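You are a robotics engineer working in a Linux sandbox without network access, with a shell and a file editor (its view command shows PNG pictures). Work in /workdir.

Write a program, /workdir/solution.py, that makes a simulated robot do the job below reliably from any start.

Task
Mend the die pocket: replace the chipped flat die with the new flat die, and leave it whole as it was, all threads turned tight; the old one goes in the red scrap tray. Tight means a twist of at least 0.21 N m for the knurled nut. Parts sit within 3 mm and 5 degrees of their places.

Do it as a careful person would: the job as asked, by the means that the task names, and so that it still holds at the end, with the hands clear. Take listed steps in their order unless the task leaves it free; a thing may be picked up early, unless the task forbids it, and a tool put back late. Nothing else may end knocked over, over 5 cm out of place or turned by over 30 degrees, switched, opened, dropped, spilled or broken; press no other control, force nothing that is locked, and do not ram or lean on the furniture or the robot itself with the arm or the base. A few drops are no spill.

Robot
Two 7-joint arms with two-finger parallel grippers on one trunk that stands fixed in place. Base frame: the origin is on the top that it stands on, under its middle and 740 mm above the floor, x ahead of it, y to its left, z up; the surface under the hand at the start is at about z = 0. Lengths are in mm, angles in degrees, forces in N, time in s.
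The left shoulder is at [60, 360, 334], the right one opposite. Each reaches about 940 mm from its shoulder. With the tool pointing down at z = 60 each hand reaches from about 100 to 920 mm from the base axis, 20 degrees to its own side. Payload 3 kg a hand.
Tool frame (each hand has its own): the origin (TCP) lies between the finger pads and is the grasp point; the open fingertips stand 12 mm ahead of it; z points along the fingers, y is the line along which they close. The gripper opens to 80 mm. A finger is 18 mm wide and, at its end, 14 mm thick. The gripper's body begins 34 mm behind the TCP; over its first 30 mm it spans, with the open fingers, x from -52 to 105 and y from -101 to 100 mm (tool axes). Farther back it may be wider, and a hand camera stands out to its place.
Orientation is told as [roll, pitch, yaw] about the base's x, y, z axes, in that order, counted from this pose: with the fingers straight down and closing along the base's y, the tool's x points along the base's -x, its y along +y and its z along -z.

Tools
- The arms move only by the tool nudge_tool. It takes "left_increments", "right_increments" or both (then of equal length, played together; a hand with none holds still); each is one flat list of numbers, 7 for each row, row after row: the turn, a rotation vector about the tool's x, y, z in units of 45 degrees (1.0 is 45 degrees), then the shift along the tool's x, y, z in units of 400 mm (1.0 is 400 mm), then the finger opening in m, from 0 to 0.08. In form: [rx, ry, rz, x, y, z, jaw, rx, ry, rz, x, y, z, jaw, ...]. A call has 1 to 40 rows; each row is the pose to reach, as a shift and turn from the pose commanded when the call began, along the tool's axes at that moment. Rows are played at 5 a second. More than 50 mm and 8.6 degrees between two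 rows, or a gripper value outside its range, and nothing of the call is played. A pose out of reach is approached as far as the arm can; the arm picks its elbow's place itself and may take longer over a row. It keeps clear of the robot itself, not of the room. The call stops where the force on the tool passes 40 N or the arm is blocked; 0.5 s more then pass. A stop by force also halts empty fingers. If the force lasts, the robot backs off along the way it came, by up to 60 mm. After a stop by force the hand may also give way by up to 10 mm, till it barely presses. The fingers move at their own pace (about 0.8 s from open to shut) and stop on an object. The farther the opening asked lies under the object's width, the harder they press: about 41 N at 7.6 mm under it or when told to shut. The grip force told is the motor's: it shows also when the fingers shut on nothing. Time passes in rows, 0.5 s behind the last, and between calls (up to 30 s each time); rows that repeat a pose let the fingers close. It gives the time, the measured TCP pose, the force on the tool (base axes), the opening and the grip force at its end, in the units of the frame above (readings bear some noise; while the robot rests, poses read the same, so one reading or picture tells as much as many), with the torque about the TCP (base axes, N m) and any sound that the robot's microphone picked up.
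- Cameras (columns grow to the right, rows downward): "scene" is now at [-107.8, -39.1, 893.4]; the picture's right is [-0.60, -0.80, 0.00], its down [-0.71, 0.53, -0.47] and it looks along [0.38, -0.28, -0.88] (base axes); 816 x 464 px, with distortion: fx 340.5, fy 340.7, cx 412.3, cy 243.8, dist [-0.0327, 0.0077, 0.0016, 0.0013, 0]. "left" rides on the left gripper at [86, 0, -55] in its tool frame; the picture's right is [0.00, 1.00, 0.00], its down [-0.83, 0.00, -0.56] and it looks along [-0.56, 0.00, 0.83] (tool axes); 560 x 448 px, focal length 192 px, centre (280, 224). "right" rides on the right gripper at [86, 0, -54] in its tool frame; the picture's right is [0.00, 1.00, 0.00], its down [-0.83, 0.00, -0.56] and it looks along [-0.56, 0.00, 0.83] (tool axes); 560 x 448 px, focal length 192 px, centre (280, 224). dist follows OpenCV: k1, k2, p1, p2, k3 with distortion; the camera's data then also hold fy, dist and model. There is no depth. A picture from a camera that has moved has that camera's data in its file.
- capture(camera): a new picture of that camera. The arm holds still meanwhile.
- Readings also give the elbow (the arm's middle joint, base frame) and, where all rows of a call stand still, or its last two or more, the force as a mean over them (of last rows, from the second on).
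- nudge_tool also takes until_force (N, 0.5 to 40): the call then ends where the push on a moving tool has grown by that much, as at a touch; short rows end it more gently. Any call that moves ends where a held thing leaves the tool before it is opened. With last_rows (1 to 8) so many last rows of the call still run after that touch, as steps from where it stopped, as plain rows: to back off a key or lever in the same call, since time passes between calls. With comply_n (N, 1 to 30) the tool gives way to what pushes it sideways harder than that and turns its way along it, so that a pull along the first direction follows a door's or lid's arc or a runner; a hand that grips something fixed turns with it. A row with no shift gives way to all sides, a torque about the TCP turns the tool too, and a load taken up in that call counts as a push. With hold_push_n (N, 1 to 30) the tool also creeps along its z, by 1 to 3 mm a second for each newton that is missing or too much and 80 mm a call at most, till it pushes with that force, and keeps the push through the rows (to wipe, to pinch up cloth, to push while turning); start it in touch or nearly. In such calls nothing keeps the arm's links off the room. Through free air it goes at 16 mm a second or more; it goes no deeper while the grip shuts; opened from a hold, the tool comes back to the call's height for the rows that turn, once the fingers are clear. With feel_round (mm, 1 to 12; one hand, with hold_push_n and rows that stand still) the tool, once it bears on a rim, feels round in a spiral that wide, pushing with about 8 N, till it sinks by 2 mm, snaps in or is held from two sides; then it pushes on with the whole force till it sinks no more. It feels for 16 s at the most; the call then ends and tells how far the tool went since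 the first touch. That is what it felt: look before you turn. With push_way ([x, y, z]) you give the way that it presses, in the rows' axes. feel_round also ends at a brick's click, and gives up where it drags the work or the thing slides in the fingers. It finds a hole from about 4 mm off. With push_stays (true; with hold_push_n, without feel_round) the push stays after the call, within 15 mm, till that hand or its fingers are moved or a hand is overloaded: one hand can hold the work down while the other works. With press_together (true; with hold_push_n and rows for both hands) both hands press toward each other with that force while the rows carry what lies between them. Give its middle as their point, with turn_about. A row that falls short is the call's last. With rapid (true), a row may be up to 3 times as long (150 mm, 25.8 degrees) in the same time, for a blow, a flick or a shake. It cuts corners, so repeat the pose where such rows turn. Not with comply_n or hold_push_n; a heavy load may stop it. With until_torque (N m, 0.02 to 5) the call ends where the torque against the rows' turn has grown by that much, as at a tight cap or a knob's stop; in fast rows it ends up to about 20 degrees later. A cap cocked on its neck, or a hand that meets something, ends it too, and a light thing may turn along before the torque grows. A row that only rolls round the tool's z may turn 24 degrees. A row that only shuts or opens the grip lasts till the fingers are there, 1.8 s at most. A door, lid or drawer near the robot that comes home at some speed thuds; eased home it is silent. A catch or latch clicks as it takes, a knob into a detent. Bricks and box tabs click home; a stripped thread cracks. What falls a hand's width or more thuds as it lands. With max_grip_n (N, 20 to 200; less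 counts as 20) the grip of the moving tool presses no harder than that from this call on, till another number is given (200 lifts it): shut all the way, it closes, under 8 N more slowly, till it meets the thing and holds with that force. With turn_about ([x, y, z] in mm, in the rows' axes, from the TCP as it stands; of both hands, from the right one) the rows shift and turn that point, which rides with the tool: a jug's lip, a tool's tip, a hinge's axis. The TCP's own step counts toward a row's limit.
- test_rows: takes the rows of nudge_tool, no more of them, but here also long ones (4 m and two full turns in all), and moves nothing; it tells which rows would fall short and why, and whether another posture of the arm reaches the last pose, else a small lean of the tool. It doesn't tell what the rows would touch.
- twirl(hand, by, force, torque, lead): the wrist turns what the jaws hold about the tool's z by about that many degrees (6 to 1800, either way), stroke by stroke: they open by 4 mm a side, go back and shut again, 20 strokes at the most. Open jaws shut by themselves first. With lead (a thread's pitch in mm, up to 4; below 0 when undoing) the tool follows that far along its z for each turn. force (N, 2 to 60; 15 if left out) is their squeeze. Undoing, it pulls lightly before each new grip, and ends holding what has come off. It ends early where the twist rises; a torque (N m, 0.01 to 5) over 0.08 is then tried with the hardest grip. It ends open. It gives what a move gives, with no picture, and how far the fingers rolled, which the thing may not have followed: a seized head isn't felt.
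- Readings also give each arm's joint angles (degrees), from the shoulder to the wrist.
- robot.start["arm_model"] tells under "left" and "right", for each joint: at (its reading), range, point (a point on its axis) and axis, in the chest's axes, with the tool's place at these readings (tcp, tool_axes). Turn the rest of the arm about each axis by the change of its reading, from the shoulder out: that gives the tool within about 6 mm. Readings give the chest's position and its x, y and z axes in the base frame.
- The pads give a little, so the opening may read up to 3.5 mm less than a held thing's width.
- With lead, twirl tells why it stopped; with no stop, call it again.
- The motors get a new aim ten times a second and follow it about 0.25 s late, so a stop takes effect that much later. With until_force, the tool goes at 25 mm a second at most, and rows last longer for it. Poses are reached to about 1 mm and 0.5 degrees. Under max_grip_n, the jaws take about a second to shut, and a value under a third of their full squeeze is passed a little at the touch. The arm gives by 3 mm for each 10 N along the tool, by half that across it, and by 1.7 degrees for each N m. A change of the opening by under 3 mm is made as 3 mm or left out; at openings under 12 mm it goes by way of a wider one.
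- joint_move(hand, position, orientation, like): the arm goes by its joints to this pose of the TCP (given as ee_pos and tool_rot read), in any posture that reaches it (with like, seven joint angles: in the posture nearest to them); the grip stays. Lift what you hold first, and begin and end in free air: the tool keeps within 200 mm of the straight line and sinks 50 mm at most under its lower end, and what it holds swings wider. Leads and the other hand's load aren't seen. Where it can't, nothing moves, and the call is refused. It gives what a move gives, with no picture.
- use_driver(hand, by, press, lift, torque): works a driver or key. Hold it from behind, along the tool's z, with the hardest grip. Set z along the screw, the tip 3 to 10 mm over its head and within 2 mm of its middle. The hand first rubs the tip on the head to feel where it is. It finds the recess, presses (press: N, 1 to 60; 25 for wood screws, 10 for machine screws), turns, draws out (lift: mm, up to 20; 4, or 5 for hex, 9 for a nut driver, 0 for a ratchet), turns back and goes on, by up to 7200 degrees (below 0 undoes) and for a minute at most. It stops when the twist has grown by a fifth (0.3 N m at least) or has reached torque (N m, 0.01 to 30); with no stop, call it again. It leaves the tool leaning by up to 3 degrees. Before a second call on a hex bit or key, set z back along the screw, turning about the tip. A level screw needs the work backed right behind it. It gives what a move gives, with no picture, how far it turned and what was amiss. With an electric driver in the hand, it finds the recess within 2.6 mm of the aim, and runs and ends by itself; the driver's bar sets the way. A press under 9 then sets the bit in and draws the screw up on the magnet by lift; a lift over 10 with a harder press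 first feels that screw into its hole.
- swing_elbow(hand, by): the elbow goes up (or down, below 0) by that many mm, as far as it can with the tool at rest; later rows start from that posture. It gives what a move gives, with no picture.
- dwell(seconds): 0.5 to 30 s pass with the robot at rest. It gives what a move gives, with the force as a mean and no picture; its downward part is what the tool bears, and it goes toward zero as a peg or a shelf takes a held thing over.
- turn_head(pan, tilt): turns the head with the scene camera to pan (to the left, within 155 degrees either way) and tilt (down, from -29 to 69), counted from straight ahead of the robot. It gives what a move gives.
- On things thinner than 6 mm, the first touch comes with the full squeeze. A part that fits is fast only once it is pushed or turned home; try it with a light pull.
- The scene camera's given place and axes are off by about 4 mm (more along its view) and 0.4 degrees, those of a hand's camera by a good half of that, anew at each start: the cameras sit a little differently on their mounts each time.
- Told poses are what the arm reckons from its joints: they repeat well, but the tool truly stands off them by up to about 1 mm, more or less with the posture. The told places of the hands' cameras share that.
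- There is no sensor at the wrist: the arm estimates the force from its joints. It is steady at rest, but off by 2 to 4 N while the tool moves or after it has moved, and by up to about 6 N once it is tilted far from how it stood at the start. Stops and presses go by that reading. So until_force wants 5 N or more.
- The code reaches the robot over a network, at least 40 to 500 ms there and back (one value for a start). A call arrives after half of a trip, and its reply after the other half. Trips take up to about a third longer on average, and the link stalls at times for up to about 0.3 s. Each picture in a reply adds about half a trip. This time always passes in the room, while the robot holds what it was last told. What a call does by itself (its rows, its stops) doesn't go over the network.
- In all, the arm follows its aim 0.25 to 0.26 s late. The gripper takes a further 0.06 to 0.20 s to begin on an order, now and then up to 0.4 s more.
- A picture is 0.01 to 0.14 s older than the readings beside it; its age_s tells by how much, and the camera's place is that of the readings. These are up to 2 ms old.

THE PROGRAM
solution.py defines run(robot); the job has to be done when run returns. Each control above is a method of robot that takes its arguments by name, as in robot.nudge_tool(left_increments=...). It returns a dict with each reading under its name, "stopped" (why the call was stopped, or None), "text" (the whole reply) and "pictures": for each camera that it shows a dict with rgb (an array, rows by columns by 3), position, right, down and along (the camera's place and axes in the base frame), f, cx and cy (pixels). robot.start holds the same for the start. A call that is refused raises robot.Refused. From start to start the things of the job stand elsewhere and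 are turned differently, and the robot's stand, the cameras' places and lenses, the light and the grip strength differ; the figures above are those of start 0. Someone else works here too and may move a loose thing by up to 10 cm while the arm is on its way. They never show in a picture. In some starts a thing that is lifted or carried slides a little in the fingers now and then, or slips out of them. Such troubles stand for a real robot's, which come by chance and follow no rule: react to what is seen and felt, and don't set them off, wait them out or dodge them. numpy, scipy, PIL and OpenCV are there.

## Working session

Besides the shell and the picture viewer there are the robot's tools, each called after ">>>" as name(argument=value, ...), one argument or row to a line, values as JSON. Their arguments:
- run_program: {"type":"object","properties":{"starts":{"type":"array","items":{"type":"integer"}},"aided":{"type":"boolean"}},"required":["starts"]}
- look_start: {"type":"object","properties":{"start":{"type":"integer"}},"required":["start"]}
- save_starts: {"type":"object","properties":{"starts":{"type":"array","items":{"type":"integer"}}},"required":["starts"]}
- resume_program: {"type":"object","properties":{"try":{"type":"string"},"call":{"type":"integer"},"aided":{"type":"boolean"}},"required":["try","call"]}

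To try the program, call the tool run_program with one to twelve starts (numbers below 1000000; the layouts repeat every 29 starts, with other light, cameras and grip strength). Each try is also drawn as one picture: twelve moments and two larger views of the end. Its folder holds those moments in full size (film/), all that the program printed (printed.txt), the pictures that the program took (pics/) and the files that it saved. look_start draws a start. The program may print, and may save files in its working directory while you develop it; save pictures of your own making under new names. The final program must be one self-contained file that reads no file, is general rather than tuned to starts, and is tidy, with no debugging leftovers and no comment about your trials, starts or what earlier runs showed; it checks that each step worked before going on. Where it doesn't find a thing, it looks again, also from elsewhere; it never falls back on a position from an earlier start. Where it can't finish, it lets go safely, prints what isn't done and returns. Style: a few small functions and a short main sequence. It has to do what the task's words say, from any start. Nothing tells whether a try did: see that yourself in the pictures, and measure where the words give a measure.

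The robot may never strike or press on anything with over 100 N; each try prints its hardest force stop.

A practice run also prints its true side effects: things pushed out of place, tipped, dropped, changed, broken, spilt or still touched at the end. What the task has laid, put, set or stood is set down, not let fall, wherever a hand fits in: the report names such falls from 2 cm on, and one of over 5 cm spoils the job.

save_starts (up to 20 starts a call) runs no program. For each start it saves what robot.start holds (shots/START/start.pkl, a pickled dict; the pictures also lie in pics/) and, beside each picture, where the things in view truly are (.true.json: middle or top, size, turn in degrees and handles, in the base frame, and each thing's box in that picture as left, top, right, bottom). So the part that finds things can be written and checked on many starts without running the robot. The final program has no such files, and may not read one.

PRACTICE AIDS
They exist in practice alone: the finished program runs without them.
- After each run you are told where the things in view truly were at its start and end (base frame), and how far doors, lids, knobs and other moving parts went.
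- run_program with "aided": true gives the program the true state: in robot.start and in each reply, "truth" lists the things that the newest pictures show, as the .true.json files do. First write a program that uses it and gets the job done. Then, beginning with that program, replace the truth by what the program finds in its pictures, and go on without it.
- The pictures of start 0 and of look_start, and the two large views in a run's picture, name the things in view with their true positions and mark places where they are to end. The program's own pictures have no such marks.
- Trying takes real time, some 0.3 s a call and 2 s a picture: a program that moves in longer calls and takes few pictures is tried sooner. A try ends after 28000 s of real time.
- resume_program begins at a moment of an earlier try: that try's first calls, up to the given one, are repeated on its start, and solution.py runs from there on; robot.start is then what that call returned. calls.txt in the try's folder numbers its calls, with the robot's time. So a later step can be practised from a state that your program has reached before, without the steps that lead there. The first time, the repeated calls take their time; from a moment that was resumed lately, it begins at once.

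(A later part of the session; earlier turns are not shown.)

View /workdir/dev/m0.png

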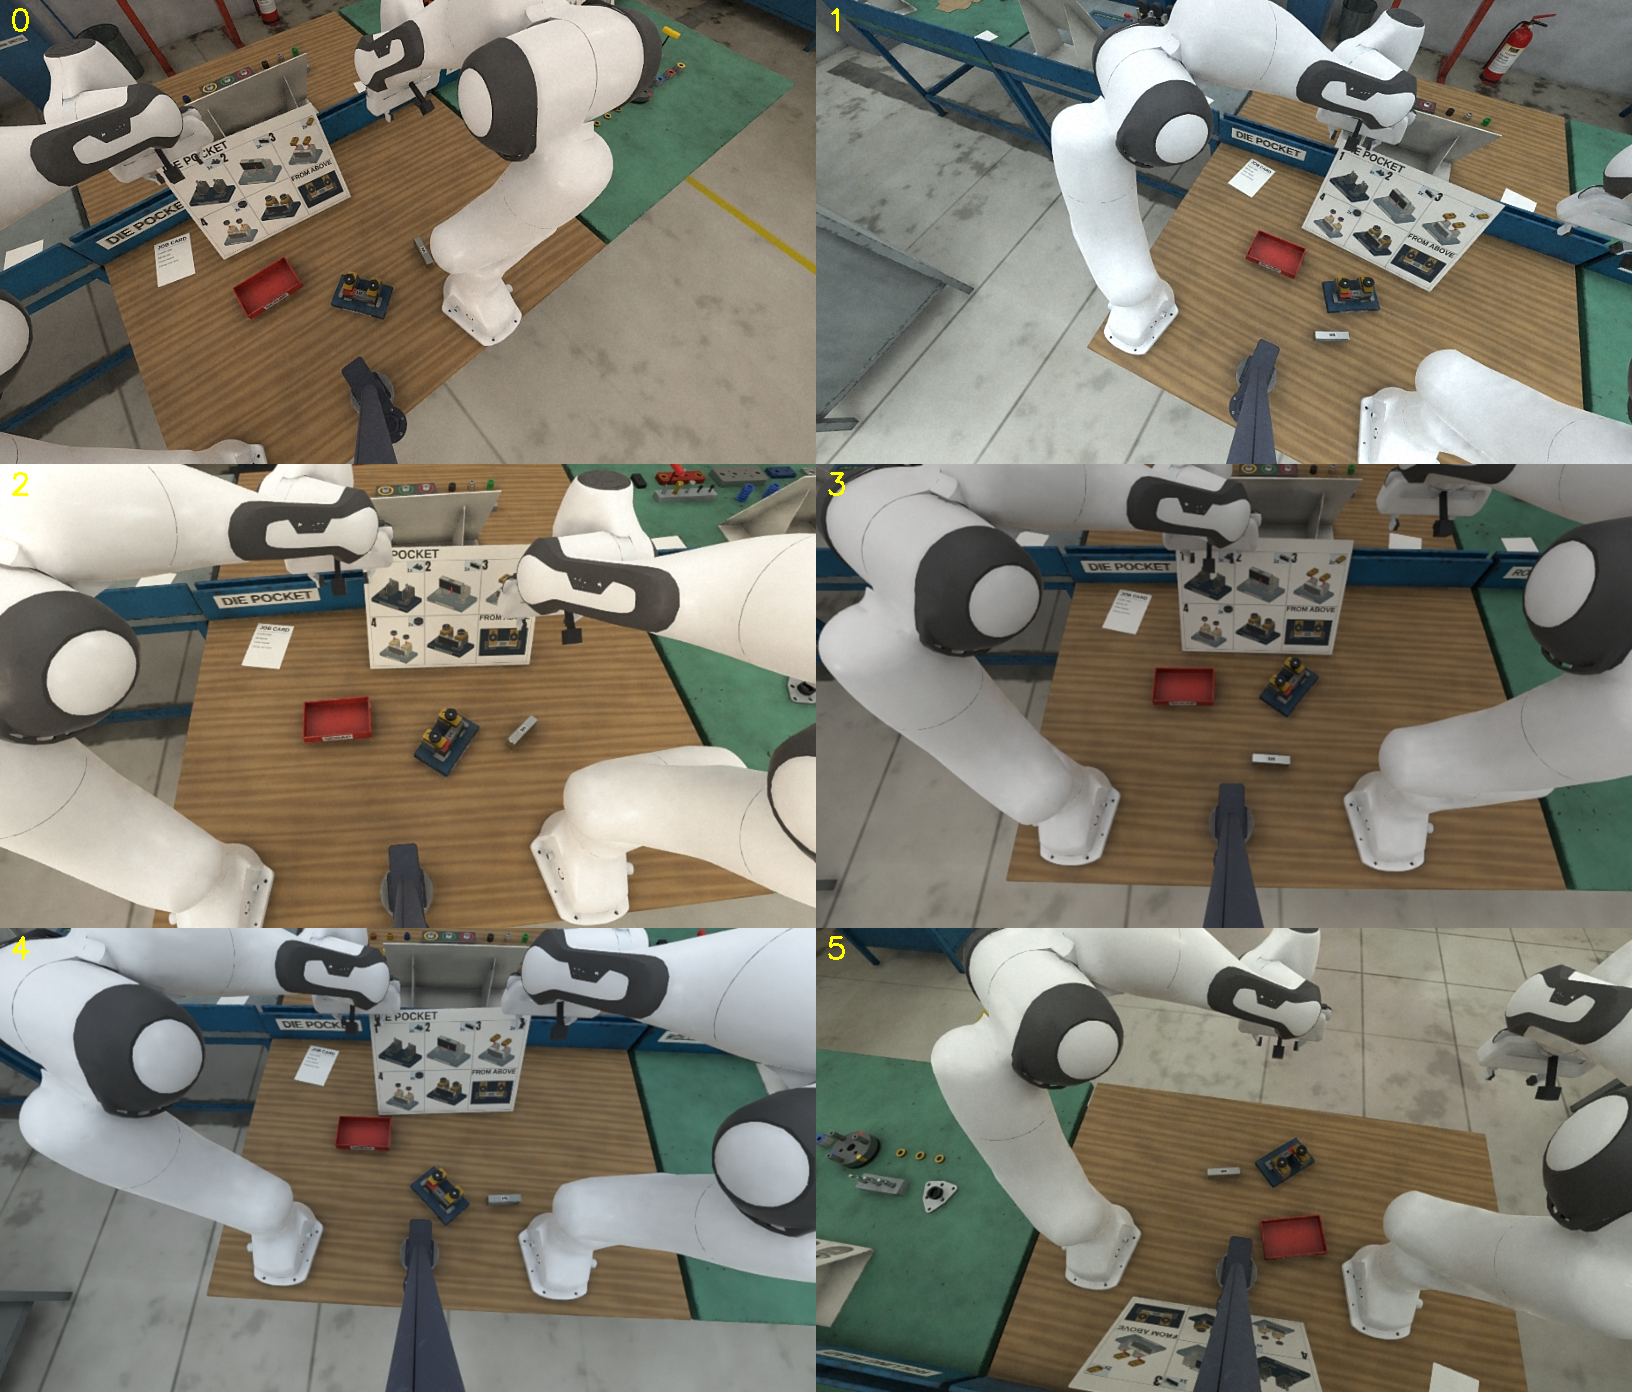

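View /workdir/dev/m1.png

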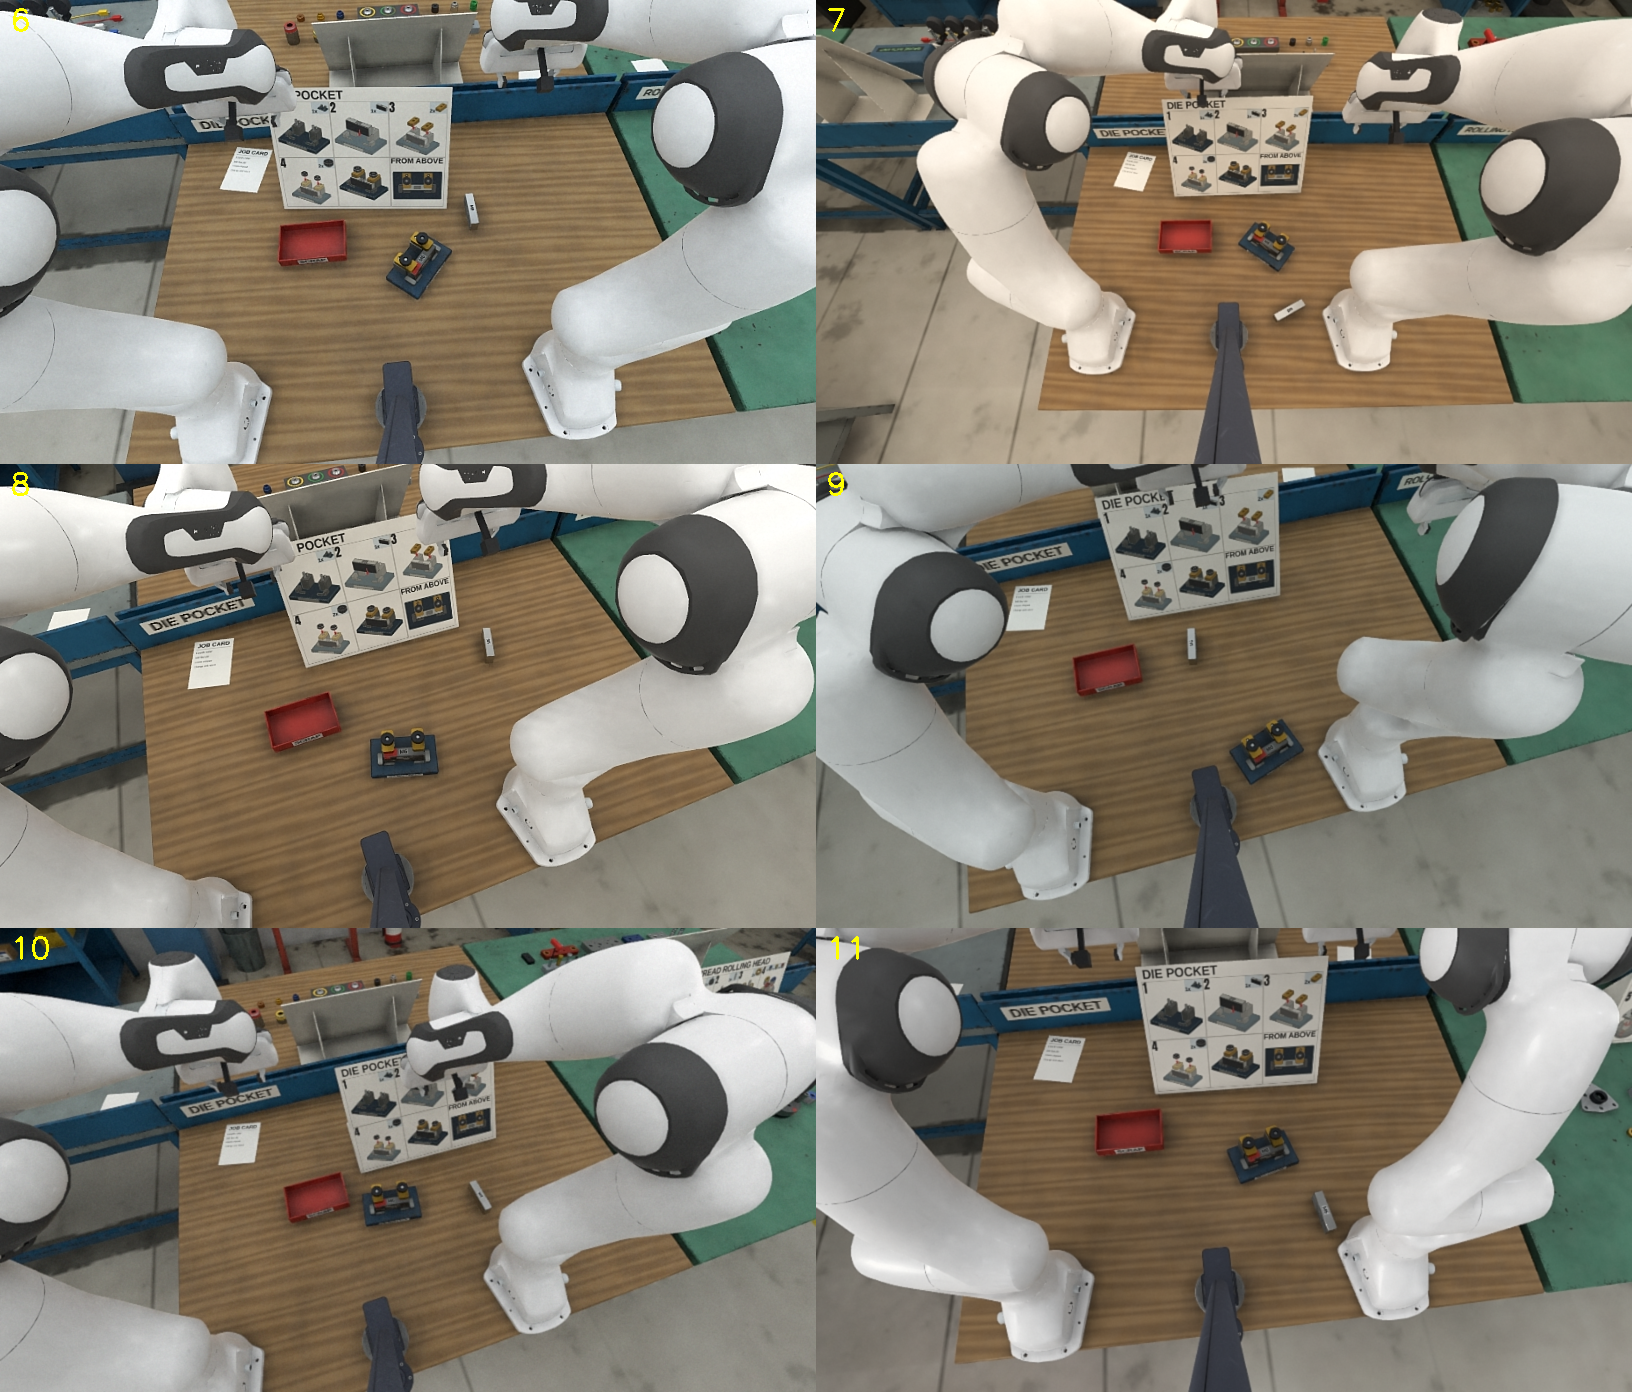

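```bash
cd /workdir; python3 -c "
import pickle,json,numpy as np,cv2
ims=[]
for i in [0,3,7,4,24,33]:
    s=pickle.load(open(f'shots/{i}/start.pkl','rb'))
    im=s['pictures']['left']['rgb'][::-1,::-1].copy()
    ims.append(im)
m=np.vstack([np.hstack(ims[r*3:r*3+3]) for r in range(2)])
cv2.imwrite(f'dev/m0.png',m[...,::-1])
"; for i in 5 16 17 9; do python3 -c "
import json
for t in json.load(open('/workdir/shots/$i/pics/000_scene.true.json'))['things']: print($i,t)
"; done
```

```text
5 {'name': 'die pocket', 'centre': [330.0, -93.0, 37.0], 'size': [150.0, 92.0, 74.0], 'yaw': 132.0, 'tilt': 0, 'foot_top_z': [0.0, 74.0], 'box': [439, 209, 499, 260]}
5 {'name': 'flat die', 'centre': [264.0, 75.0, 17.0], 'size': [90.0, 20.0, 34.0], 'yaw': 102.0, 'tilt': 0, 'foot_top_z': [0.0, 34.0], 'box': [391, 239, 424, 252]}
5 {'name': 'die clamp', 'centre': [340.0, -129.0, 56.0], 'size': [26.0, 50.0, 12.0], 'yaw': 132.0, 'tilt': 0, 'foot_top_z': [50.0, 62.0], 'box': [475, 216, 494, 235]}
5 {'name': 'die clamp', 'centre': [296.0, -80.0, 56.0], 'size': [26.0, 50.0, 12.0], 'yaw': 132.0, 'tilt': 0, 'foot_top_z': [50.0, 62.0], 'box': [457, 228, 475, 247]}
5 {'name': 'knurled nut', 'centre': [340.0, -128.0, 70.0], 'size': [28.0, 28.0, 16.0], 'yaw': 132.0, 'tilt': 0, 'foot_top_z': [62.0, 78.0], 'box': [480, 217, 491, 228]}
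5 {'name': 'knurled nut', 'centre': [296.0, -79.0, 70.0], 'size': [28.0, 28.0, 16.0], 'yaw': 132.0, 'tilt': 0, 'foot_top_z': [62.0, 78.0], 'box': [460, 229, 472, 240]}
5 {'name': 'chipped flat die', 'centre': [335.0, -89.0, 33.0], 'size': [90.0, 20.0, 34.0], 'yaw': 132.0, 'tilt': 0, 'foot_top_z': [16.0, 50.0], 'box': [454, 216, 481, 241]}
5 {'name': 'red scrap tray', 'top': [114.0, -132.0, 4.0], 'size': [148.0, 88.0], 'yaw': -75.0}
16 {'name': 'die pocket', 'centre': [279.0, -132.0, 37.0], 'size': [150.0, 92.0, 74.0], 'yaw': -47.0, 'tilt': 0, 'foot_top_z': [0.0, 74.0], 'box': [362, 215, 411, 271]}
16 {'name': 'flat die', 'centre': [337.0, -326.0, 17.0], 'size': [90.0, 20.0, 34.0], 'yaw': 89.0, 'tilt': 0, 'foot_top_z': [0.0, 34.0], 'box': [422, 190, 451, 211]}
16 {'name': 'die clamp', 'centre': [269.0, -97.0, 56.0], 'size': [26.0, 50.0, 12.0], 'yaw': -47.0, 'tilt': 0, 'foot_top_z': [50.0, 62.0], 'box': [366, 236, 386, 251]}
16 {'name': 'die clamp', 'centre': [314.0, -145.0, 56.0], 'size': [26.0, 50.0, 12.0], 'yaw': -47.0, 'tilt': 0, 'foot_top_z': [50.0, 62.0], 'box': [375, 216, 395, 231]}
16 {'name': 'knurled nut', 'centre': [268.0, -97.0, 70.0], 'size': [28.0, 28.0, 16.0], 'yaw': -47.0, 'tilt': 0, 'foot_top_z': [62.0, 78.0], 'box': [370, 236, 381, 246]}
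16 {'name': 'knurled nut', 'centre': [313.0, -146.0, 70.0], 'size': [28.0, 28.0, 16.0], 'yaw': -47.0, 'tilt': 0, 'foot_top_z': [62.0, 78.0], 'box': [379, 216, 390, 226]}
16 {'name': 'chipped flat die', 'centre': [275.0, -137.0, 33.0], 'size': [90.0, 20.0, 34.0], 'yaw': -47.0, 'tilt': 0, 'foot_top_z': [16.0, 50.0], 'box': [379, 224, 398, 255]}
16 {'name': 'red scrap tray', 'top': [330.0, 52.0, 4.0], 'size': [148.0, 88.0], 'yaw': -11.0}
16 {'name': 'leaflet', 'centre': [634.0, -157.0, 133.0], 'size': [420.0, 193.0, 265.0], 'yaw': -91.0, 'tilt': 0, 'foot_top_z': [0.0, 265.0], 'box': [255, 54, 419, 199]}
16 {'name': 'scrap tray', 'centre': [330.0, 52.0, 15.0], 'size': [160.0, 100.0, 30.0], 'yaw': -11.0, 'tilt': 0, 'foot_top_z': [0.0, 30.0], 'box': [299, 223, 345, 285]}
16 {'name': 'leaflet', 'centre': [941.0, -70.0, 133.0], 'size': [420.0, 193.0, 265.0], 'yaw': 90.0, 'tilt': 0, 'foot_top_z': [0.0, 265.0], 'box': [241, 23, 343, 121]}
17 {'name': 'die pocket', 'centre': [466.0, -286.0, 37.0], 'size': [150.0, 92.0, 74.0], 'yaw': -82.0, 'tilt': 0, 'foot_top_z': [0.0, 74.0], 'box': [371, 167, 426, 212]}
17 {'name': 'flat die', 'centre': [237.0, -194.0, 17.0], 'size': [90.0, 20.0, 34.0], 'yaw': 2.0, 'tilt': 0, 'foot_top_z': [0.0, 34.0], 'box': [397, 241, 419, 273]}
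17 {'name': 'die clamp', 'centre': [478.0, -251.0, 56.0], 'size': [26.0, 50.0, 12.0], 'yaw': -82.0, 'tilt': 0, 'foot_top_z': [50.0, 62.0], 'box': [379, 174, 394, 190]}
17 {'name': 'die clamp', 'centre': [487.0, -316.0, 56.0], 'size': [26.0, 50.0, 12.0], 'yaw': -82.0, 'tilt': 0, 'foot_top_z': [50.0, 62.0], 'box': [395, 164, 411, 179]}
17 {'name': 'knurled nut', 'centre': [477.0, -251.0, 70.0], 'size': [28.0, 28.0, 16.0], 'yaw': -82.0, 'tilt': 0, 'foot_top_z': [62.0, 78.0], 'box': [381, 175, 390, 183]}
17 {'name': 'knurled nut', 'centre': [486.0, -316.0, 70.0], 'size': [28.0, 28.0, 16.0], 'yaw': -82.0, 'tilt': 0, 'foot_top_z': [62.0, 78.0], 'box': [398, 164, 408, 173]}
17 {'name': 'chipped flat die', 'centre': [460.0, -287.0, 33.0], 'size': [90.0, 20.0, 34.0], 'yaw': -82.0, 'tilt': 0, 'foot_top_z': [16.0, 50.0], 'box': [386, 176, 412, 198]}
17 {'name': 'red scrap tray', 'top': [278.0, -46.0, 4.0], 'size': [148.0, 88.0], 'yaw': -138.0}
17 {'name': 'leaflet', 'centre': [647.0, -124.0, 133.0], 'size': [420.0, 193.0, 265.0], 'yaw': -91.0, 'tilt': 0, 'foot_top_z': [0.0, 265.0], 'box': [231, 72, 399, 218]}
17 {'name': 'scrap tray', 'centre': [278.0, -46.0, 15.0], 'size': [160.0, 100.0, 30.0], 'yaw': -138.0, 'tilt': 0, 'foot_top_z': [0.0, 30.0], 'box': [322, 245, 388, 295]}
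9 {'name': 'die pocket', 'centre': [97.0, -150.0, 37.0], 'size': [150.0, 92.0, 74.0], 'yaw': -72.0, 'tilt': 0, 'foot_top_z': [0.0, 74.0], 'box': [413, 254, 488, 321]}
9 {'name': 'flat die', 'centre': [409.0, -42.0, 17.0], 'size': [90.0, 20.0, 34.0], 'yaw': -10.0, 'tilt': 0, 'foot_top_z': [0.0, 34.0], 'box': [371, 164, 381, 201]}
9 {'name': 'die clamp', 'centre': [103.0, -114.0, 56.0], 'size': [26.0, 50.0, 12.0], 'yaw': -72.0, 'tilt': 0, 'foot_top_z': [50.0, 62.0], 'box': [426, 271, 446, 295]}
9 {'name': 'die clamp', 'centre': [123.0, -176.0, 56.0], 'size': [26.0, 50.0, 12.0], 'yaw': -72.0, 'tilt': 0, 'foot_top_z': [50.0, 62.0], 'box': [450, 255, 471, 279]}
9 {'name': 'knurled nut', 'centre': [102.0, -114.0, 70.0], 'size': [28.0, 28.0, 16.0], 'yaw': -72.0, 'tilt': 0, 'foot_top_z': [62.0, 78.0], 'box': [430, 274, 443, 288]}
9 {'name': 'knurled nut', 'centre': [122.0, -177.0, 70.0], 'size': [28.0, 28.0, 16.0], 'yaw': -72.0, 'tilt': 0, 'foot_top_z': [62.0, 78.0], 'box': [455, 259, 468, 272]}
9 {'name': 'chipped flat die', 'centre': [91.0, -152.0, 33.0], 'size': [90.0, 20.0, 34.0], 'yaw': -72.0, 'tilt': 0, 'foot_top_z': [16.0, 50.0], 'box': [434, 275, 473, 302]}
9 {'name': 'red scrap tray', 'top': [400.0, 180.0, 4.0], 'size': [148.0, 88.0], 'yaw': -90.0}
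9 {'name': 'leaflet', 'centre': [622.0, -110.0, 133.0], 'size': [420.0, 193.0, 265.0], 'yaw': -94.0, 'tilt': 0, 'foot_top_z': [0.0, 265.0], 'box': [277, 8, 464, 157]}
```

View /workdir/dev/m0.png

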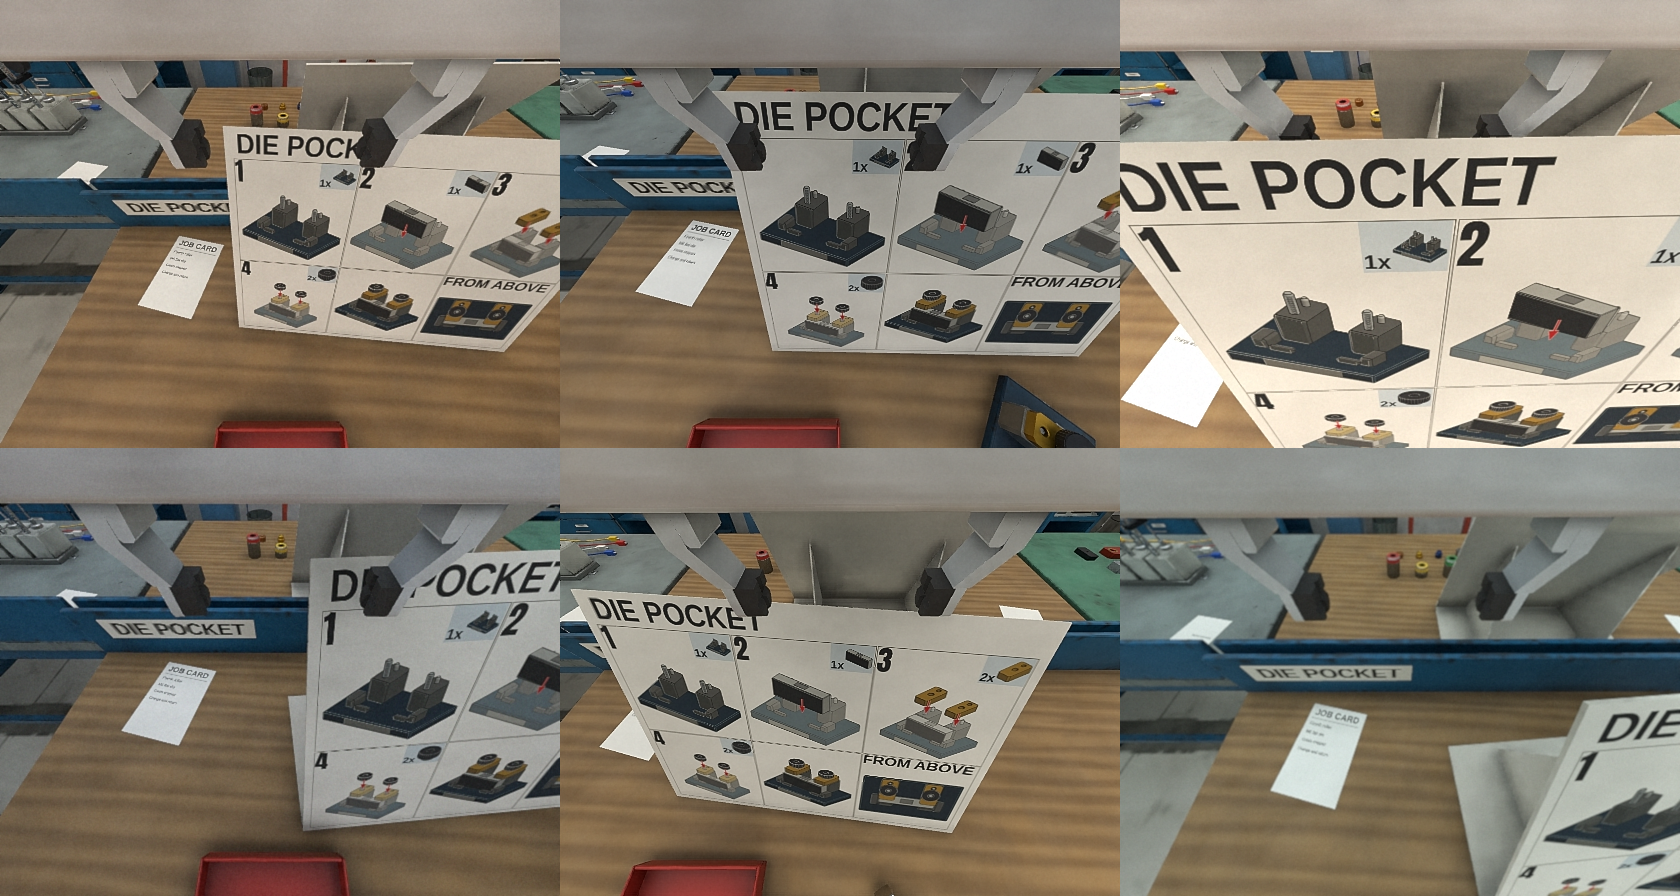

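```bash
cd /workdir; cat > solution.py <<'EOF'
import numpy as np, pickle, os, sys
from scipy.spatial.transform import Rotation as Rot
R0 = np.diag([-1., 1., -1.])
def down(yaw): return Rot.from_euler('z', yaw, degrees=True).as_matrix() @ R0
class Arm:
    def __init__(s, robot, hand):
        s.robot, s.hand, s.jaw = robot, hand, 80.
        s.take(robot.start)
    def take(s, r):
        s.r = r
        s.p = np.array(r[s.hand+'_ee_pos'], float)
        s.R = Rot.from_euler('xyz', r[s.hand+'_tool_rot'], degrees=True).as_matrix() @ R0
        return r
    def go(s, p, R=None, jaw=None, step=40., turn=8., hold=0, **kw):
        R = s.R if R is None else R
        if jaw is not None: s.jaw = jaw
        d = s.R.T @ (np.array(p, float) - s.p)
        w = Rot.from_matrix(s.R.T @ R).as_rotvec(degrees=True)
        n = int(max(1, np.ceil(np.linalg.norm(d)/step), np.ceil(np.linalg.norm(w)/turn)))
        rows = [[*(w*t/45), *(d*t/400), s.jaw/1000] for t in list(np.arange(1, n+1)/n) + [1]*hold]
        return s.take(s.robot.nudge_tool(**{s.hand+'_increments': [float(v) for r in rows for v in r]}, **kw))
def run(robot):
    print(os.getcwd(), os.listdir('.'), os.path.exists('/workdir/dev'), sys.version)
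    print([m for m in dir(robot) if not m.startswith('__')])
    L, A = Arm(robot, 'left'), Arm(robot, 'right')
    T = {t['name']: t for t in robot.start['truth']}
    print(robot.start['truth'])
    L.go([*L.p[:2], 360]); r = L.go([450, 400, 360])
    print(r['text'], r['pictures'].keys(), r.keys())
    A.take(r)
    A.go([*A.p[:2], 360])
    c = np.array(T['die pocket']['centre'], float); yaw = T['die pocket']['yaw']
    shots = []
    def snap():
        r = robot.capture(camera='right')
        print(r['text'])
        shots.append(dict(pic=r['pictures']['right'], p=A.p, R=A.R, truth=r.get('truth')))
    A.go([c[0], c[1], 250], down(yaw+180-90))
    snap()
    for dy in (-90, -45, 0, 45, 90, 135, 180):
        r = A.go([c[0], c[1], 100], down(yaw+180+dy))
        print(r['text'])
        snap()
    A.go([c[0], c[1], 200], down(90))
    d = np.array(T['flat die']['centre'], float); dyaw = T['flat die']['yaw']
    for dy in (0, 90, 180):
        r = A.go([d[0]+40, d[1]+20, 140], down(dyaw+dy))
        print(r['text'])
        snap()
    pickle.dump(shots, open('shots.pkl', 'wb'))
EOF
```

```text
(no output)
```

>>> run_program(
  starts=[2],
  aided=true,
)

```text
start 2: the program ran to its end; ended at 28 s after 26 calls; force stops 0; side effects: none; picture: runs/003_start2/film.png
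truly, at the start (base frame, mm): die pocket middle [318.0, -126.0, 37.0], turned -40.0 degrees; flat die middle [320.0, -303.0, 17.0], turned 129.0 degrees; die clamp middle [304.0, -92.0, 56.0], turned -40.0 degrees; die clamp middle [355.0, -134.0, 56.0], turned -40.0 degrees; knurled nut middle [303.0, -93.0, 70.0], turned -40.0 degrees; knurled nut middle [354.0, -135.0, 70.0], turned -40.0 degrees; chipped flat die middle [315.0, -131.0, 33.0], turned -40.0 degrees; red scrap tray top [400.0, 130.0, 4.0], turned -90.0 degrees; leaflet middle [631.0, -172.0, 133.0], turned -94.0 degrees; scrap tray middle [400.0, 130.0, 15.0], turned -90.0 degrees; job card middle [660.0, 320.0, 0.0], turned -103.0 degrees
truly, at the end (base frame, mm): die pocket middle [318.0, -126.0, 37.0], turned -40.0 degrees; flat die middle [320.0, -303.0, 17.0], turned 129.0 degrees; die clamp middle [304.0, -92.0, 56.0], turned -40.0 degrees; die clamp middle [355.0, -134.0, 56.0], turned -40.0 degrees; knurled nut middle [303.0, -93.0, 70.0], turned -40.0 degrees; knurled nut middle [354.0, -135.0, 70.0], turned -40.0 degrees; chipped flat die middle [315.0, -131.0, 33.0], turned -40.0 degrees; red scrap tray top [400.0, 130.0, 4.0], turned -90.0 degrees; leaflet middle [631.0, -172.0, 133.0], turned -94.0 degrees; scrap tray middle [400.0, 130.0, 15.0], turned -90.0 degrees; job card middle [660.0, 320.0, 0.0], turned -103.0 degrees
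 647.9]
right_ee_pos: [333.9, -183.2, 115.5]
right_tool_rot: [0.2, 0.0, -120.6]
right_wrist_force: [-1.2, 1.1, -1.0]
right_moment: [-0.03, -0.07, -0.11]
right_finger_gap: 80.0
right_grasp_force: 0.1
right_joint angles: [104.3, -71.7, -90.9, 161.9, -85.1, 72.5, -154.0]
right_elbow: [214.0, -631.0, 431.9]
right hand out of reach, approached as far as the arm can: row 9 (row 9: the arm would meet the robot's body; short by 7.0 mm and 7.0 degrees)
right joints allow a turn about the tool's z of: [140.0, -50.0]
chest position: [0.1, -0.1, 333.9]
chest axes: [[1.0, 0.0, 0.0], [0.0, 1.0, 0.0], [0.0, 0.0, 1.0]]
head pan, tilt: [-6.0, 60.0]
taken
clock: 26.6
left_ee_pos: [450.6, 400.0, 359.7]
left_tool_rot: [0.0, 0.0, 0.1]
left_wrist_force: [1.9, -1.3, 2.2]
left_moment: [0.16, 0.18, -0.01]
left_finger_gap: 80.0
left_grasp_force: 0.1
left_joint angles: [11.2, -29.7, -15.2, 143.0, -8.2, 66.0, 1.3]
left_elbow: [-21.9, 398.0, 647.9]
right_ee_pos: [333.8, -183.1, 115.5]
right_tool_rot: [0.2, 0.0, -120.5]
right_wrist_force: [-1.2, 1.1, -0.9]
right_moment: [-0.04, -0.07, -0.12]
right_finger_gap: 80.0
right_grasp_force: 0.1
right_joint angles: [104.3, -71.7, -90.9, 161.9, -85.1, 72.5, -154.1]
right_elbow: [214.0, -631.0, 431.9]
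right hand out of reach, approached as far as the arm can: row 1 (row 1: the arm would meet the robot's body; short by 35.0 mm and 7.0 degrees)
right joints allow a turn about the tool's z of: [140.0, -50.0]
chest position: [0.1, -0.1, 333.9]
chest axes: [[1.0, 0.0, 0.0], [0.0, 1.0, 0.0], [0.0, 0.0, 1.0]]
head pan, tilt: [-6.0, 60.0]
taken
clock: 27.5
left_ee_pos: [450.6, 400.0, 359.7]
left_tool_rot: [0.0, 0.0, 0.1]
left_wrist_force: [1.9, -1.3, 2.2]
left_moment: [0.15, 0.17, -0.01]
left_finger_gap: 80.0
left_grasp_force: 0.1
left_joint angles: [11.2, -29.7, -15.2, 143.0, -8.2, 66.0, 1.3]
left_elbow: [-21.9, 398.0, 647.9]
right_ee_pos: [333.8, -183.1, 115.5]
right_tool_rot: [0.2, 0.0, -120.5]
right_wrist_force: [-1.1, 1.1, -0.9]
right_moment: [-0.04, -0.06, -0.13]
right_finger_gap: 80.0
right_grasp_force: 0.0
right_joint angles: [104.3, -71.7, -90.9, 161.9, -85.1, 72.5, -154.1]
right_elbow: [214.0, -631.0, 431.9]
right hand out of reach, approached as far as the arm can: row 1 (row 1: the arm would meet the robot's body; short by 12.0 mm and 8.0 degrees)
right joints allow a turn about the tool's z of: [140.0, -50.0]
chest position: [0.1, -0.1, 333.9]
chest axes: [[1.0, 0.0, 0.0], [0.0, 1.0, 0.0], [0.0, 0.0, 1.0]]
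head pan, tilt: [-6.0, 60.0]
taken
```

```bash
cd /workdir; ls -R runs/003_start2 | head -80; cat runs/003_start2/calls.txt | cut -c1-250; head -60 runs/003_start2/printed.txt | cut -c1-1500; grep -E "right_ee_pos|right_tool_rot|right_joint|out of reach" runs/003_start2/printed.txt | uniq
```

```text
runs/003_start2:
calls.txt
film
film.png
pics
printed.txt
shots.pkl
solution.py

runs/003_start2/film:
00_0s.png
01_0s.png
02_7s.png
03_7s.png
04_12s.png
05_12s.png
06_20s.png
07_20s.png
08_26s.png
09_26s.png
10_28s.png
11_28s.png

runs/003_start2/pics:
000_left.json
000_left.png
000_right.json
000_right.png
000_scene.json
000_scene.png
006_right.json
006_right.png
008_right.json
008_right.png
010_right.json
010_right.png
013_right.json
013_right.png
015_right.json
015_right.png
017_right.json
017_right.png
020_right.json
020_right.png
022_right.json
022_right.png
026_right.json
026_right.png
028_right.json
028_right.png
030_right.json
030_right.png
1 1.0 s nudge_tool
2 3.4 s nudge_tool
3 4.4 s nudge_tool
4 6.6 s nudge_tool
5 6.7 s capture
6 8.1 s nudge_tool
7 8.2 s capture
8 10.0 s nudge_tool
9 10.1 s capture
10 12.0 s nudge_tool
11 12.1 s capture
12 13.9 s nudge_tool
13 14.0 s capture
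14 15.8 s nudge_tool
15 15.9 s capture
16 20.5 s nudge_tool
17 20.6 s capture
18 22.4 s nudge_tool
19 22.5 s capture
20 23.3 s nudge_tool
21 25.7 s nudge_tool
22 25.8 s capture
23 26.6 s nudge_tool
24 26.7 s capture
25 27.5 s nudge_tool
26 27.6 s capture
/workdir/runs/003_start2 ['.link', 'solution.py', 'printed.txt', 'pics'] True 3.13.15 (main, Aug  5 2026, 12:25:43) [GCC 15.3.0]
['Refused', '_answer', '_n', 'start']
[{'name': 'die pocket', 'centre': [318.0, -126.0, 37.0], 'size': [150.0, 92.0, 74.0], 'yaw': -40.0, 'tilt': 0, 'foot_top_z': [0.0, 74.0]}, {'name': 'flat die', 'centre': [320.0, -303.0, 17.0], 'size': [90.0, 20.0, 34.0], 'yaw': 129.0, 'tilt': 0, 'foot_top_z': [0.0, 34.0]}, {'name': 'die clamp', 'centre': [304.0, -92.0, 56.0], 'size': [26.0, 50.0, 12.0], 'yaw': -40.0, 'tilt': 0, 'foot_top_z': [50.0, 62.0]}, {'name': 'die clamp', 'centre': [355.0, -134.0, 56.0], 'size': [26.0, 50.0, 12.0], 'yaw': -40.0, 'tilt': 0, 'foot_top_z': [50.0, 62.0]}, {'name': 'knurled nut', 'centre': [303.0, -93.0, 70.0], 'size': [28.0, 28.0, 16.0], 'yaw': -40.0, 'tilt': 0, 'foot_top_z': [62.0, 78.0]}, {'name': 'knurled nut', 'centre': [354.0, -135.0, 70.0], 'size': [28.0, 28.0, 16.0], 'yaw': -40.0, 'tilt': 0, 'foot_top_z': [62.0, 78.0]}, {'name': 'chipped flat die', 'centre': [315.0, -131.0, 33.0], 'size': [90.0, 20.0, 34.0], 'yaw': -40.0, 'tilt': 0, 'foot_top_z': [16.0, 50.0]}, {'name': 'red scrap tray', 'top': [400.0, 130.0, 4.0], 'size': [148.0, 88.0], 'yaw': -90.0}, {'name': 'leaflet', 'centre': [631.0, -172.0, 133.0], 'size': [420.0, 193.0, 265.0], 'yaw': -94.0, 'tilt': 0, 'foot_top_z': [0.0, 265.0]}, {'name': 'scrap tray', 'centre': [400.0, 130.0, 15.0], 'size': [160.0, 100.0, 30.0], 'yaw': -90.0, 'tilt': 0, 'foot_top_z': [0.0, 30.0]}, {'name': 'job card', 'centre': [660.0, 320.0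, 0.0], 'size': [105.0, 148.0, 1.0], 'yaw': -103.0, 'tilt': 0, 'foot_top_z': [0.0, 1.0]}]
clock: 3.4
left_ee_pos: [449.9, 400.8, 359.3]
left_tool_rot: [-0.2, -0.1, 0.0]
left_wrist_force: [1.1, -1.8, 1.1]
left_moment: [0.22, -0.01, 0.12]
left_finger_gap: 80.0
left_grasp_force: 0.1
left_joint angles: [9.7, -29.7, -14.1, 143.2, -7.4, 65.9, 0.4]
left_elbow: [-22.0, 394.1, 647.9]
right_ee_pos: [417.0, -310.3, 293.4]
right_tool_rot: [0.1, 0.1, -0.1]
right_wrist_force: [0.2, 0.2, -0.4]
right_moment: [-0.07, 0.01, 0.03]
right_finger_gap: 80.0
right_grasp_force: 0.0
right_joint angles: [4.4, -30.9, 3.5, 155.0, 2.3, 56.0, 6.2]
right_elbow: [-31.8, -362.0, 646.9]
left joints allow a turn about the tool's z of: [260.0, -180.0]
chest position: [0.1, -0.1, 333.9]
chest axes: [[1.0, 0.0001, 0.0], [-0.0001, 1.0, 0.0], [0.0, 0.0, 1.0]]
head pan, tilt: [-6.0, 60.0] dict_keys([]) dict_keys(['stopped', 'text', 'clock', 'left_ee_pos', 'left_tool_rot', 'left_wrist_force', 'left_moment', 'left_finger_gap', 'left_grasp_force', 'left_joint angles', 'left_elbow', 'right_ee_pos', 'right_tool_rot', 'right_wrist_force', 'right_moment', 'right_finger_gap', 'right_grasp_force', 'right_joint angles', 'right_elbow', "left joints allow a turn about the tool's z of", 'chest position', 'chest axes', 'head pan, tilt', 'truth', 'pictures'])
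taken
clock: 8.1
left_ee_pos: [450.5, 400.1, 359.7]
left_tool_rot: [0.0, 0.0, 0.1]
left_wrist_force: [1.7, -1.1, 1.5]
left_moment: [0.19, 0.11, 0.02]
left_finger_gap: 80.0
left_grasp_force: 0.0
left_joint angles: [9.7, -29.6, -13.9, 143.1, -7.5, 65.9, 0.6]
left_elbow: [-22.0, 394.1, 647.9]
right_ee_pos: [317.6, -126.5, 100.3]
right_tool_rot: [0.1, 0.1, 49.8]
right_wrist_force: [0.0, 0.1, -0.4]
right_moment: [0.05, -0.1, -0.11]
right_finger_gap: 80.0
right_grasp_force: 0.1
right_joint angles: [25.1, -1.9, 17.7, 165.4, 2.3, 16.5, -9.3]
right_elbow: [111.0, -308.0, 652.0]
right joints allow a turn about the tool's z of: [130.0, -200.0]
chest position: [0.1, -0.1, 333.9]
chest axes: [[1.0, 0.0, 0.0], [0.0, 1.0, 0.0], [0.0, 0.0, 1.0]]
head pan, tilt: [-6.0, 60.0]
taken
clock: 10.0
left_ee_pos: [450.6, 400.1, 359.7]
left_tool_rot: [0.0, 0.0, 0.1]
left_wrist_force: [1.7, -1.2, 1.4]
left_moment: [0.2, 0.12, 0.02]
left_finger_gap: 80.0
left_grasp_force: 0.1
left_joint angles: [9.7, -29.5, -13.9, 143.1, -7.5, 65.9, 0.6]
left_elbow: [-22.0, 394.1, 647.9]
right_ee_pos: [318.9, -125.6, 100.0]
right_tool_rot: [-0.2, -0.3, 95.3]
right_wrist_force: [-1.0, -0.4, -0.6]
right_moment: [-0.01, -0.08, 0.09]
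right_ee_pos: [417.0, -310.3, 293.4]
right_tool_rot: [0.1, 0.1, -0.1]
right_joint angles: [4.4, -30.9, 3.5, 155.0, 2.3, 56.0, 6.2]
head pan, tilt: [-6.0, 60.0] dict_keys([]) dict_keys(['stopped', 'text', 'clock', 'left_ee_pos', 'left_tool_rot', 'left_wrist_force', 'left_moment', 'left_finger_gap', 'left_grasp_force', 'left_joint angles', 'left_elbow', 'right_ee_pos', 'right_tool_rot', 'right_wrist_force', 'right_moment', 'right_finger_gap', 'right_grasp_force', 'right_joint angles', 'right_elbow', "left joints allow a turn about the tool's z of", 'chest position', 'chest axes', 'head pan, tilt', 'truth', 'pictures'])
right_ee_pos: [317.6, -126.5, 100.3]
right_tool_rot: [0.1, 0.1, 49.8]
right_joint angles: [25.1, -1.9, 17.7, 165.4, 2.3, 16.5, -9.3]
right_ee_pos: [318.9, -125.6, 100.0]
right_tool_rot: [-0.2, -0.3, 95.3]
right_joint angles: [26.8, -1.7, 15.8, 165.4, 1.9, 15.9, -54.5]
right_ee_pos: [318.1, -126.0, 99.4]
right_tool_rot: [0.0, 0.0, 139.6]
right_joint angles: [28.3, -1.6, 14.3, 165.3, 1.3, 16.2, -98.3]
right_ee_pos: [318.0, -126.1, 101.0]
right_tool_rot: [0.1, 0.0, -174.7]
right_joint angles: [30.0, -1.9, 12.6, 165.4, 1.2, 16.5, -143.9]
right_ee_pos: [318.0, -126.0, 99.3]
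right_tool_rot: [0.0, 0.2, -130.0]
right_joint angles: [31.6, -1.6, 10.9, 165.4, 1.3, 16.0, -188.7]
right_ee_pos: [317.7, -126.0, 100.1]
right_tool_rot: [0.1, -0.1, -85.1]
right_joint angles: [122.7, -31.7, -94.9, 159.8, -64.5, 35.6, -188.4]
right_ee_pos: [318.2, -125.7, 100.4]
right_tool_rot: [-0.1, -0.1, -55.8]
right_joint angles: [118.9, -73.7, -94.8, 157.5, -87.9, 73.2, -208.8]
right hand out of reach, approached as far as the arm can: row 5 (row 5: joint 7 at its end (1 is at the shoulder); short by 0.0 mm and 8.0 degrees)
right_ee_pos: [333.9, -183.2, 115.5]
right_tool_rot: [0.2, 0.0, -120.6]
right_joint angles: [104.3, -71.7, -90.9, 161.9, -85.1, 72.5, -154.0]
right hand out of reach, approached as far as the arm can: row 9 (row 9: the arm would meet the robot's body; short by 7.0 mm and 7.0 degrees)
right_ee_pos: [333.8, -183.1, 115.5]
right_tool_rot: [0.2, 0.0, -120.5]
right_joint angles: [104.3, -71.7, -90.9, 161.9, -85.1, 72.5, -154.1]
right hand out of reach, approached as far as the arm can: row 1 (row 1: the arm would meet the robot's body; short by 35.0 mm and 7.0 degrees)
right_ee_pos: [333.8, -183.1, 115.5]
right_tool_rot: [0.2, 0.0, -120.5]
right_joint angles: [104.3, -71.7, -90.9, 161.9, -85.1, 72.5, -154.1]
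right hand out of reach, approached as far as the arm can: row 1 (row 1: the arm would meet the robot's body; short by 12.0 mm and 8.0 degrees)
```

View /workdir/runs/003_start2/film.png

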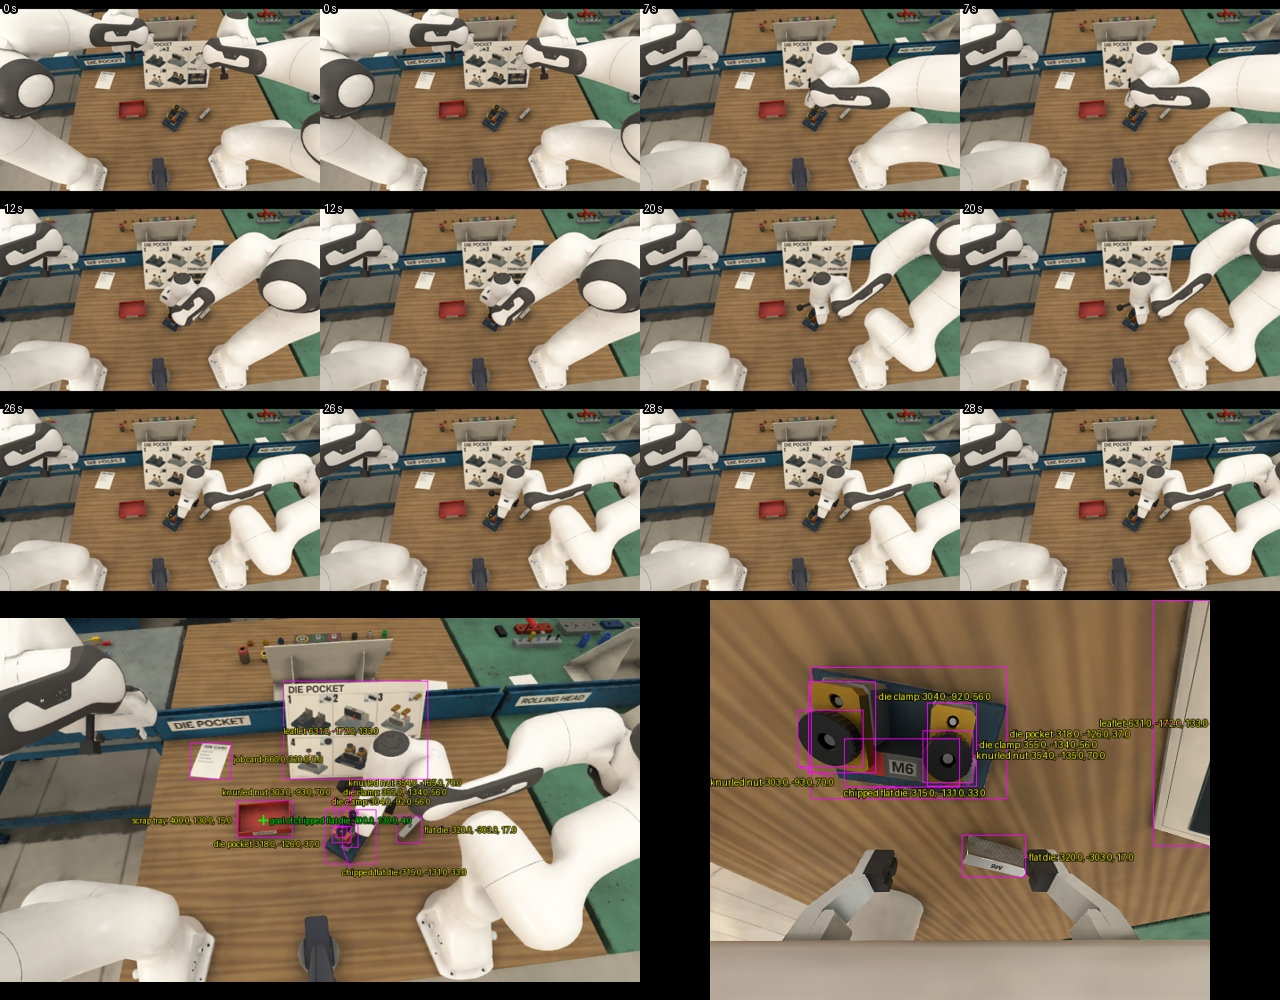

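```bash
cd /workdir; python3 -c "
import pickle,json,numpy as np,cv2
S=pickle.load(open('runs/003_start2/shots.pkl','rb'))
ims=[cv2.resize(s['pic']['rgb'][100:400,100:460],None,fx=2.4,fy=2.4,interpolation=cv2.INTER_CUBIC) for s in S]
m=np.vstack([np.hstack([ims[1],ims[2]]),np.hstack([ims[3],ims[4]])])
cv2.imwrite(f'dev/m0.png',m[...,::-1])
m=np.vstack([np.hstack([ims[5],ims[6]]),np.hstack([ims[7],ims[8]])])
cv2.imwrite(f'dev/m1.png',m[...,::-1])
"
```

```text
(no output)
```

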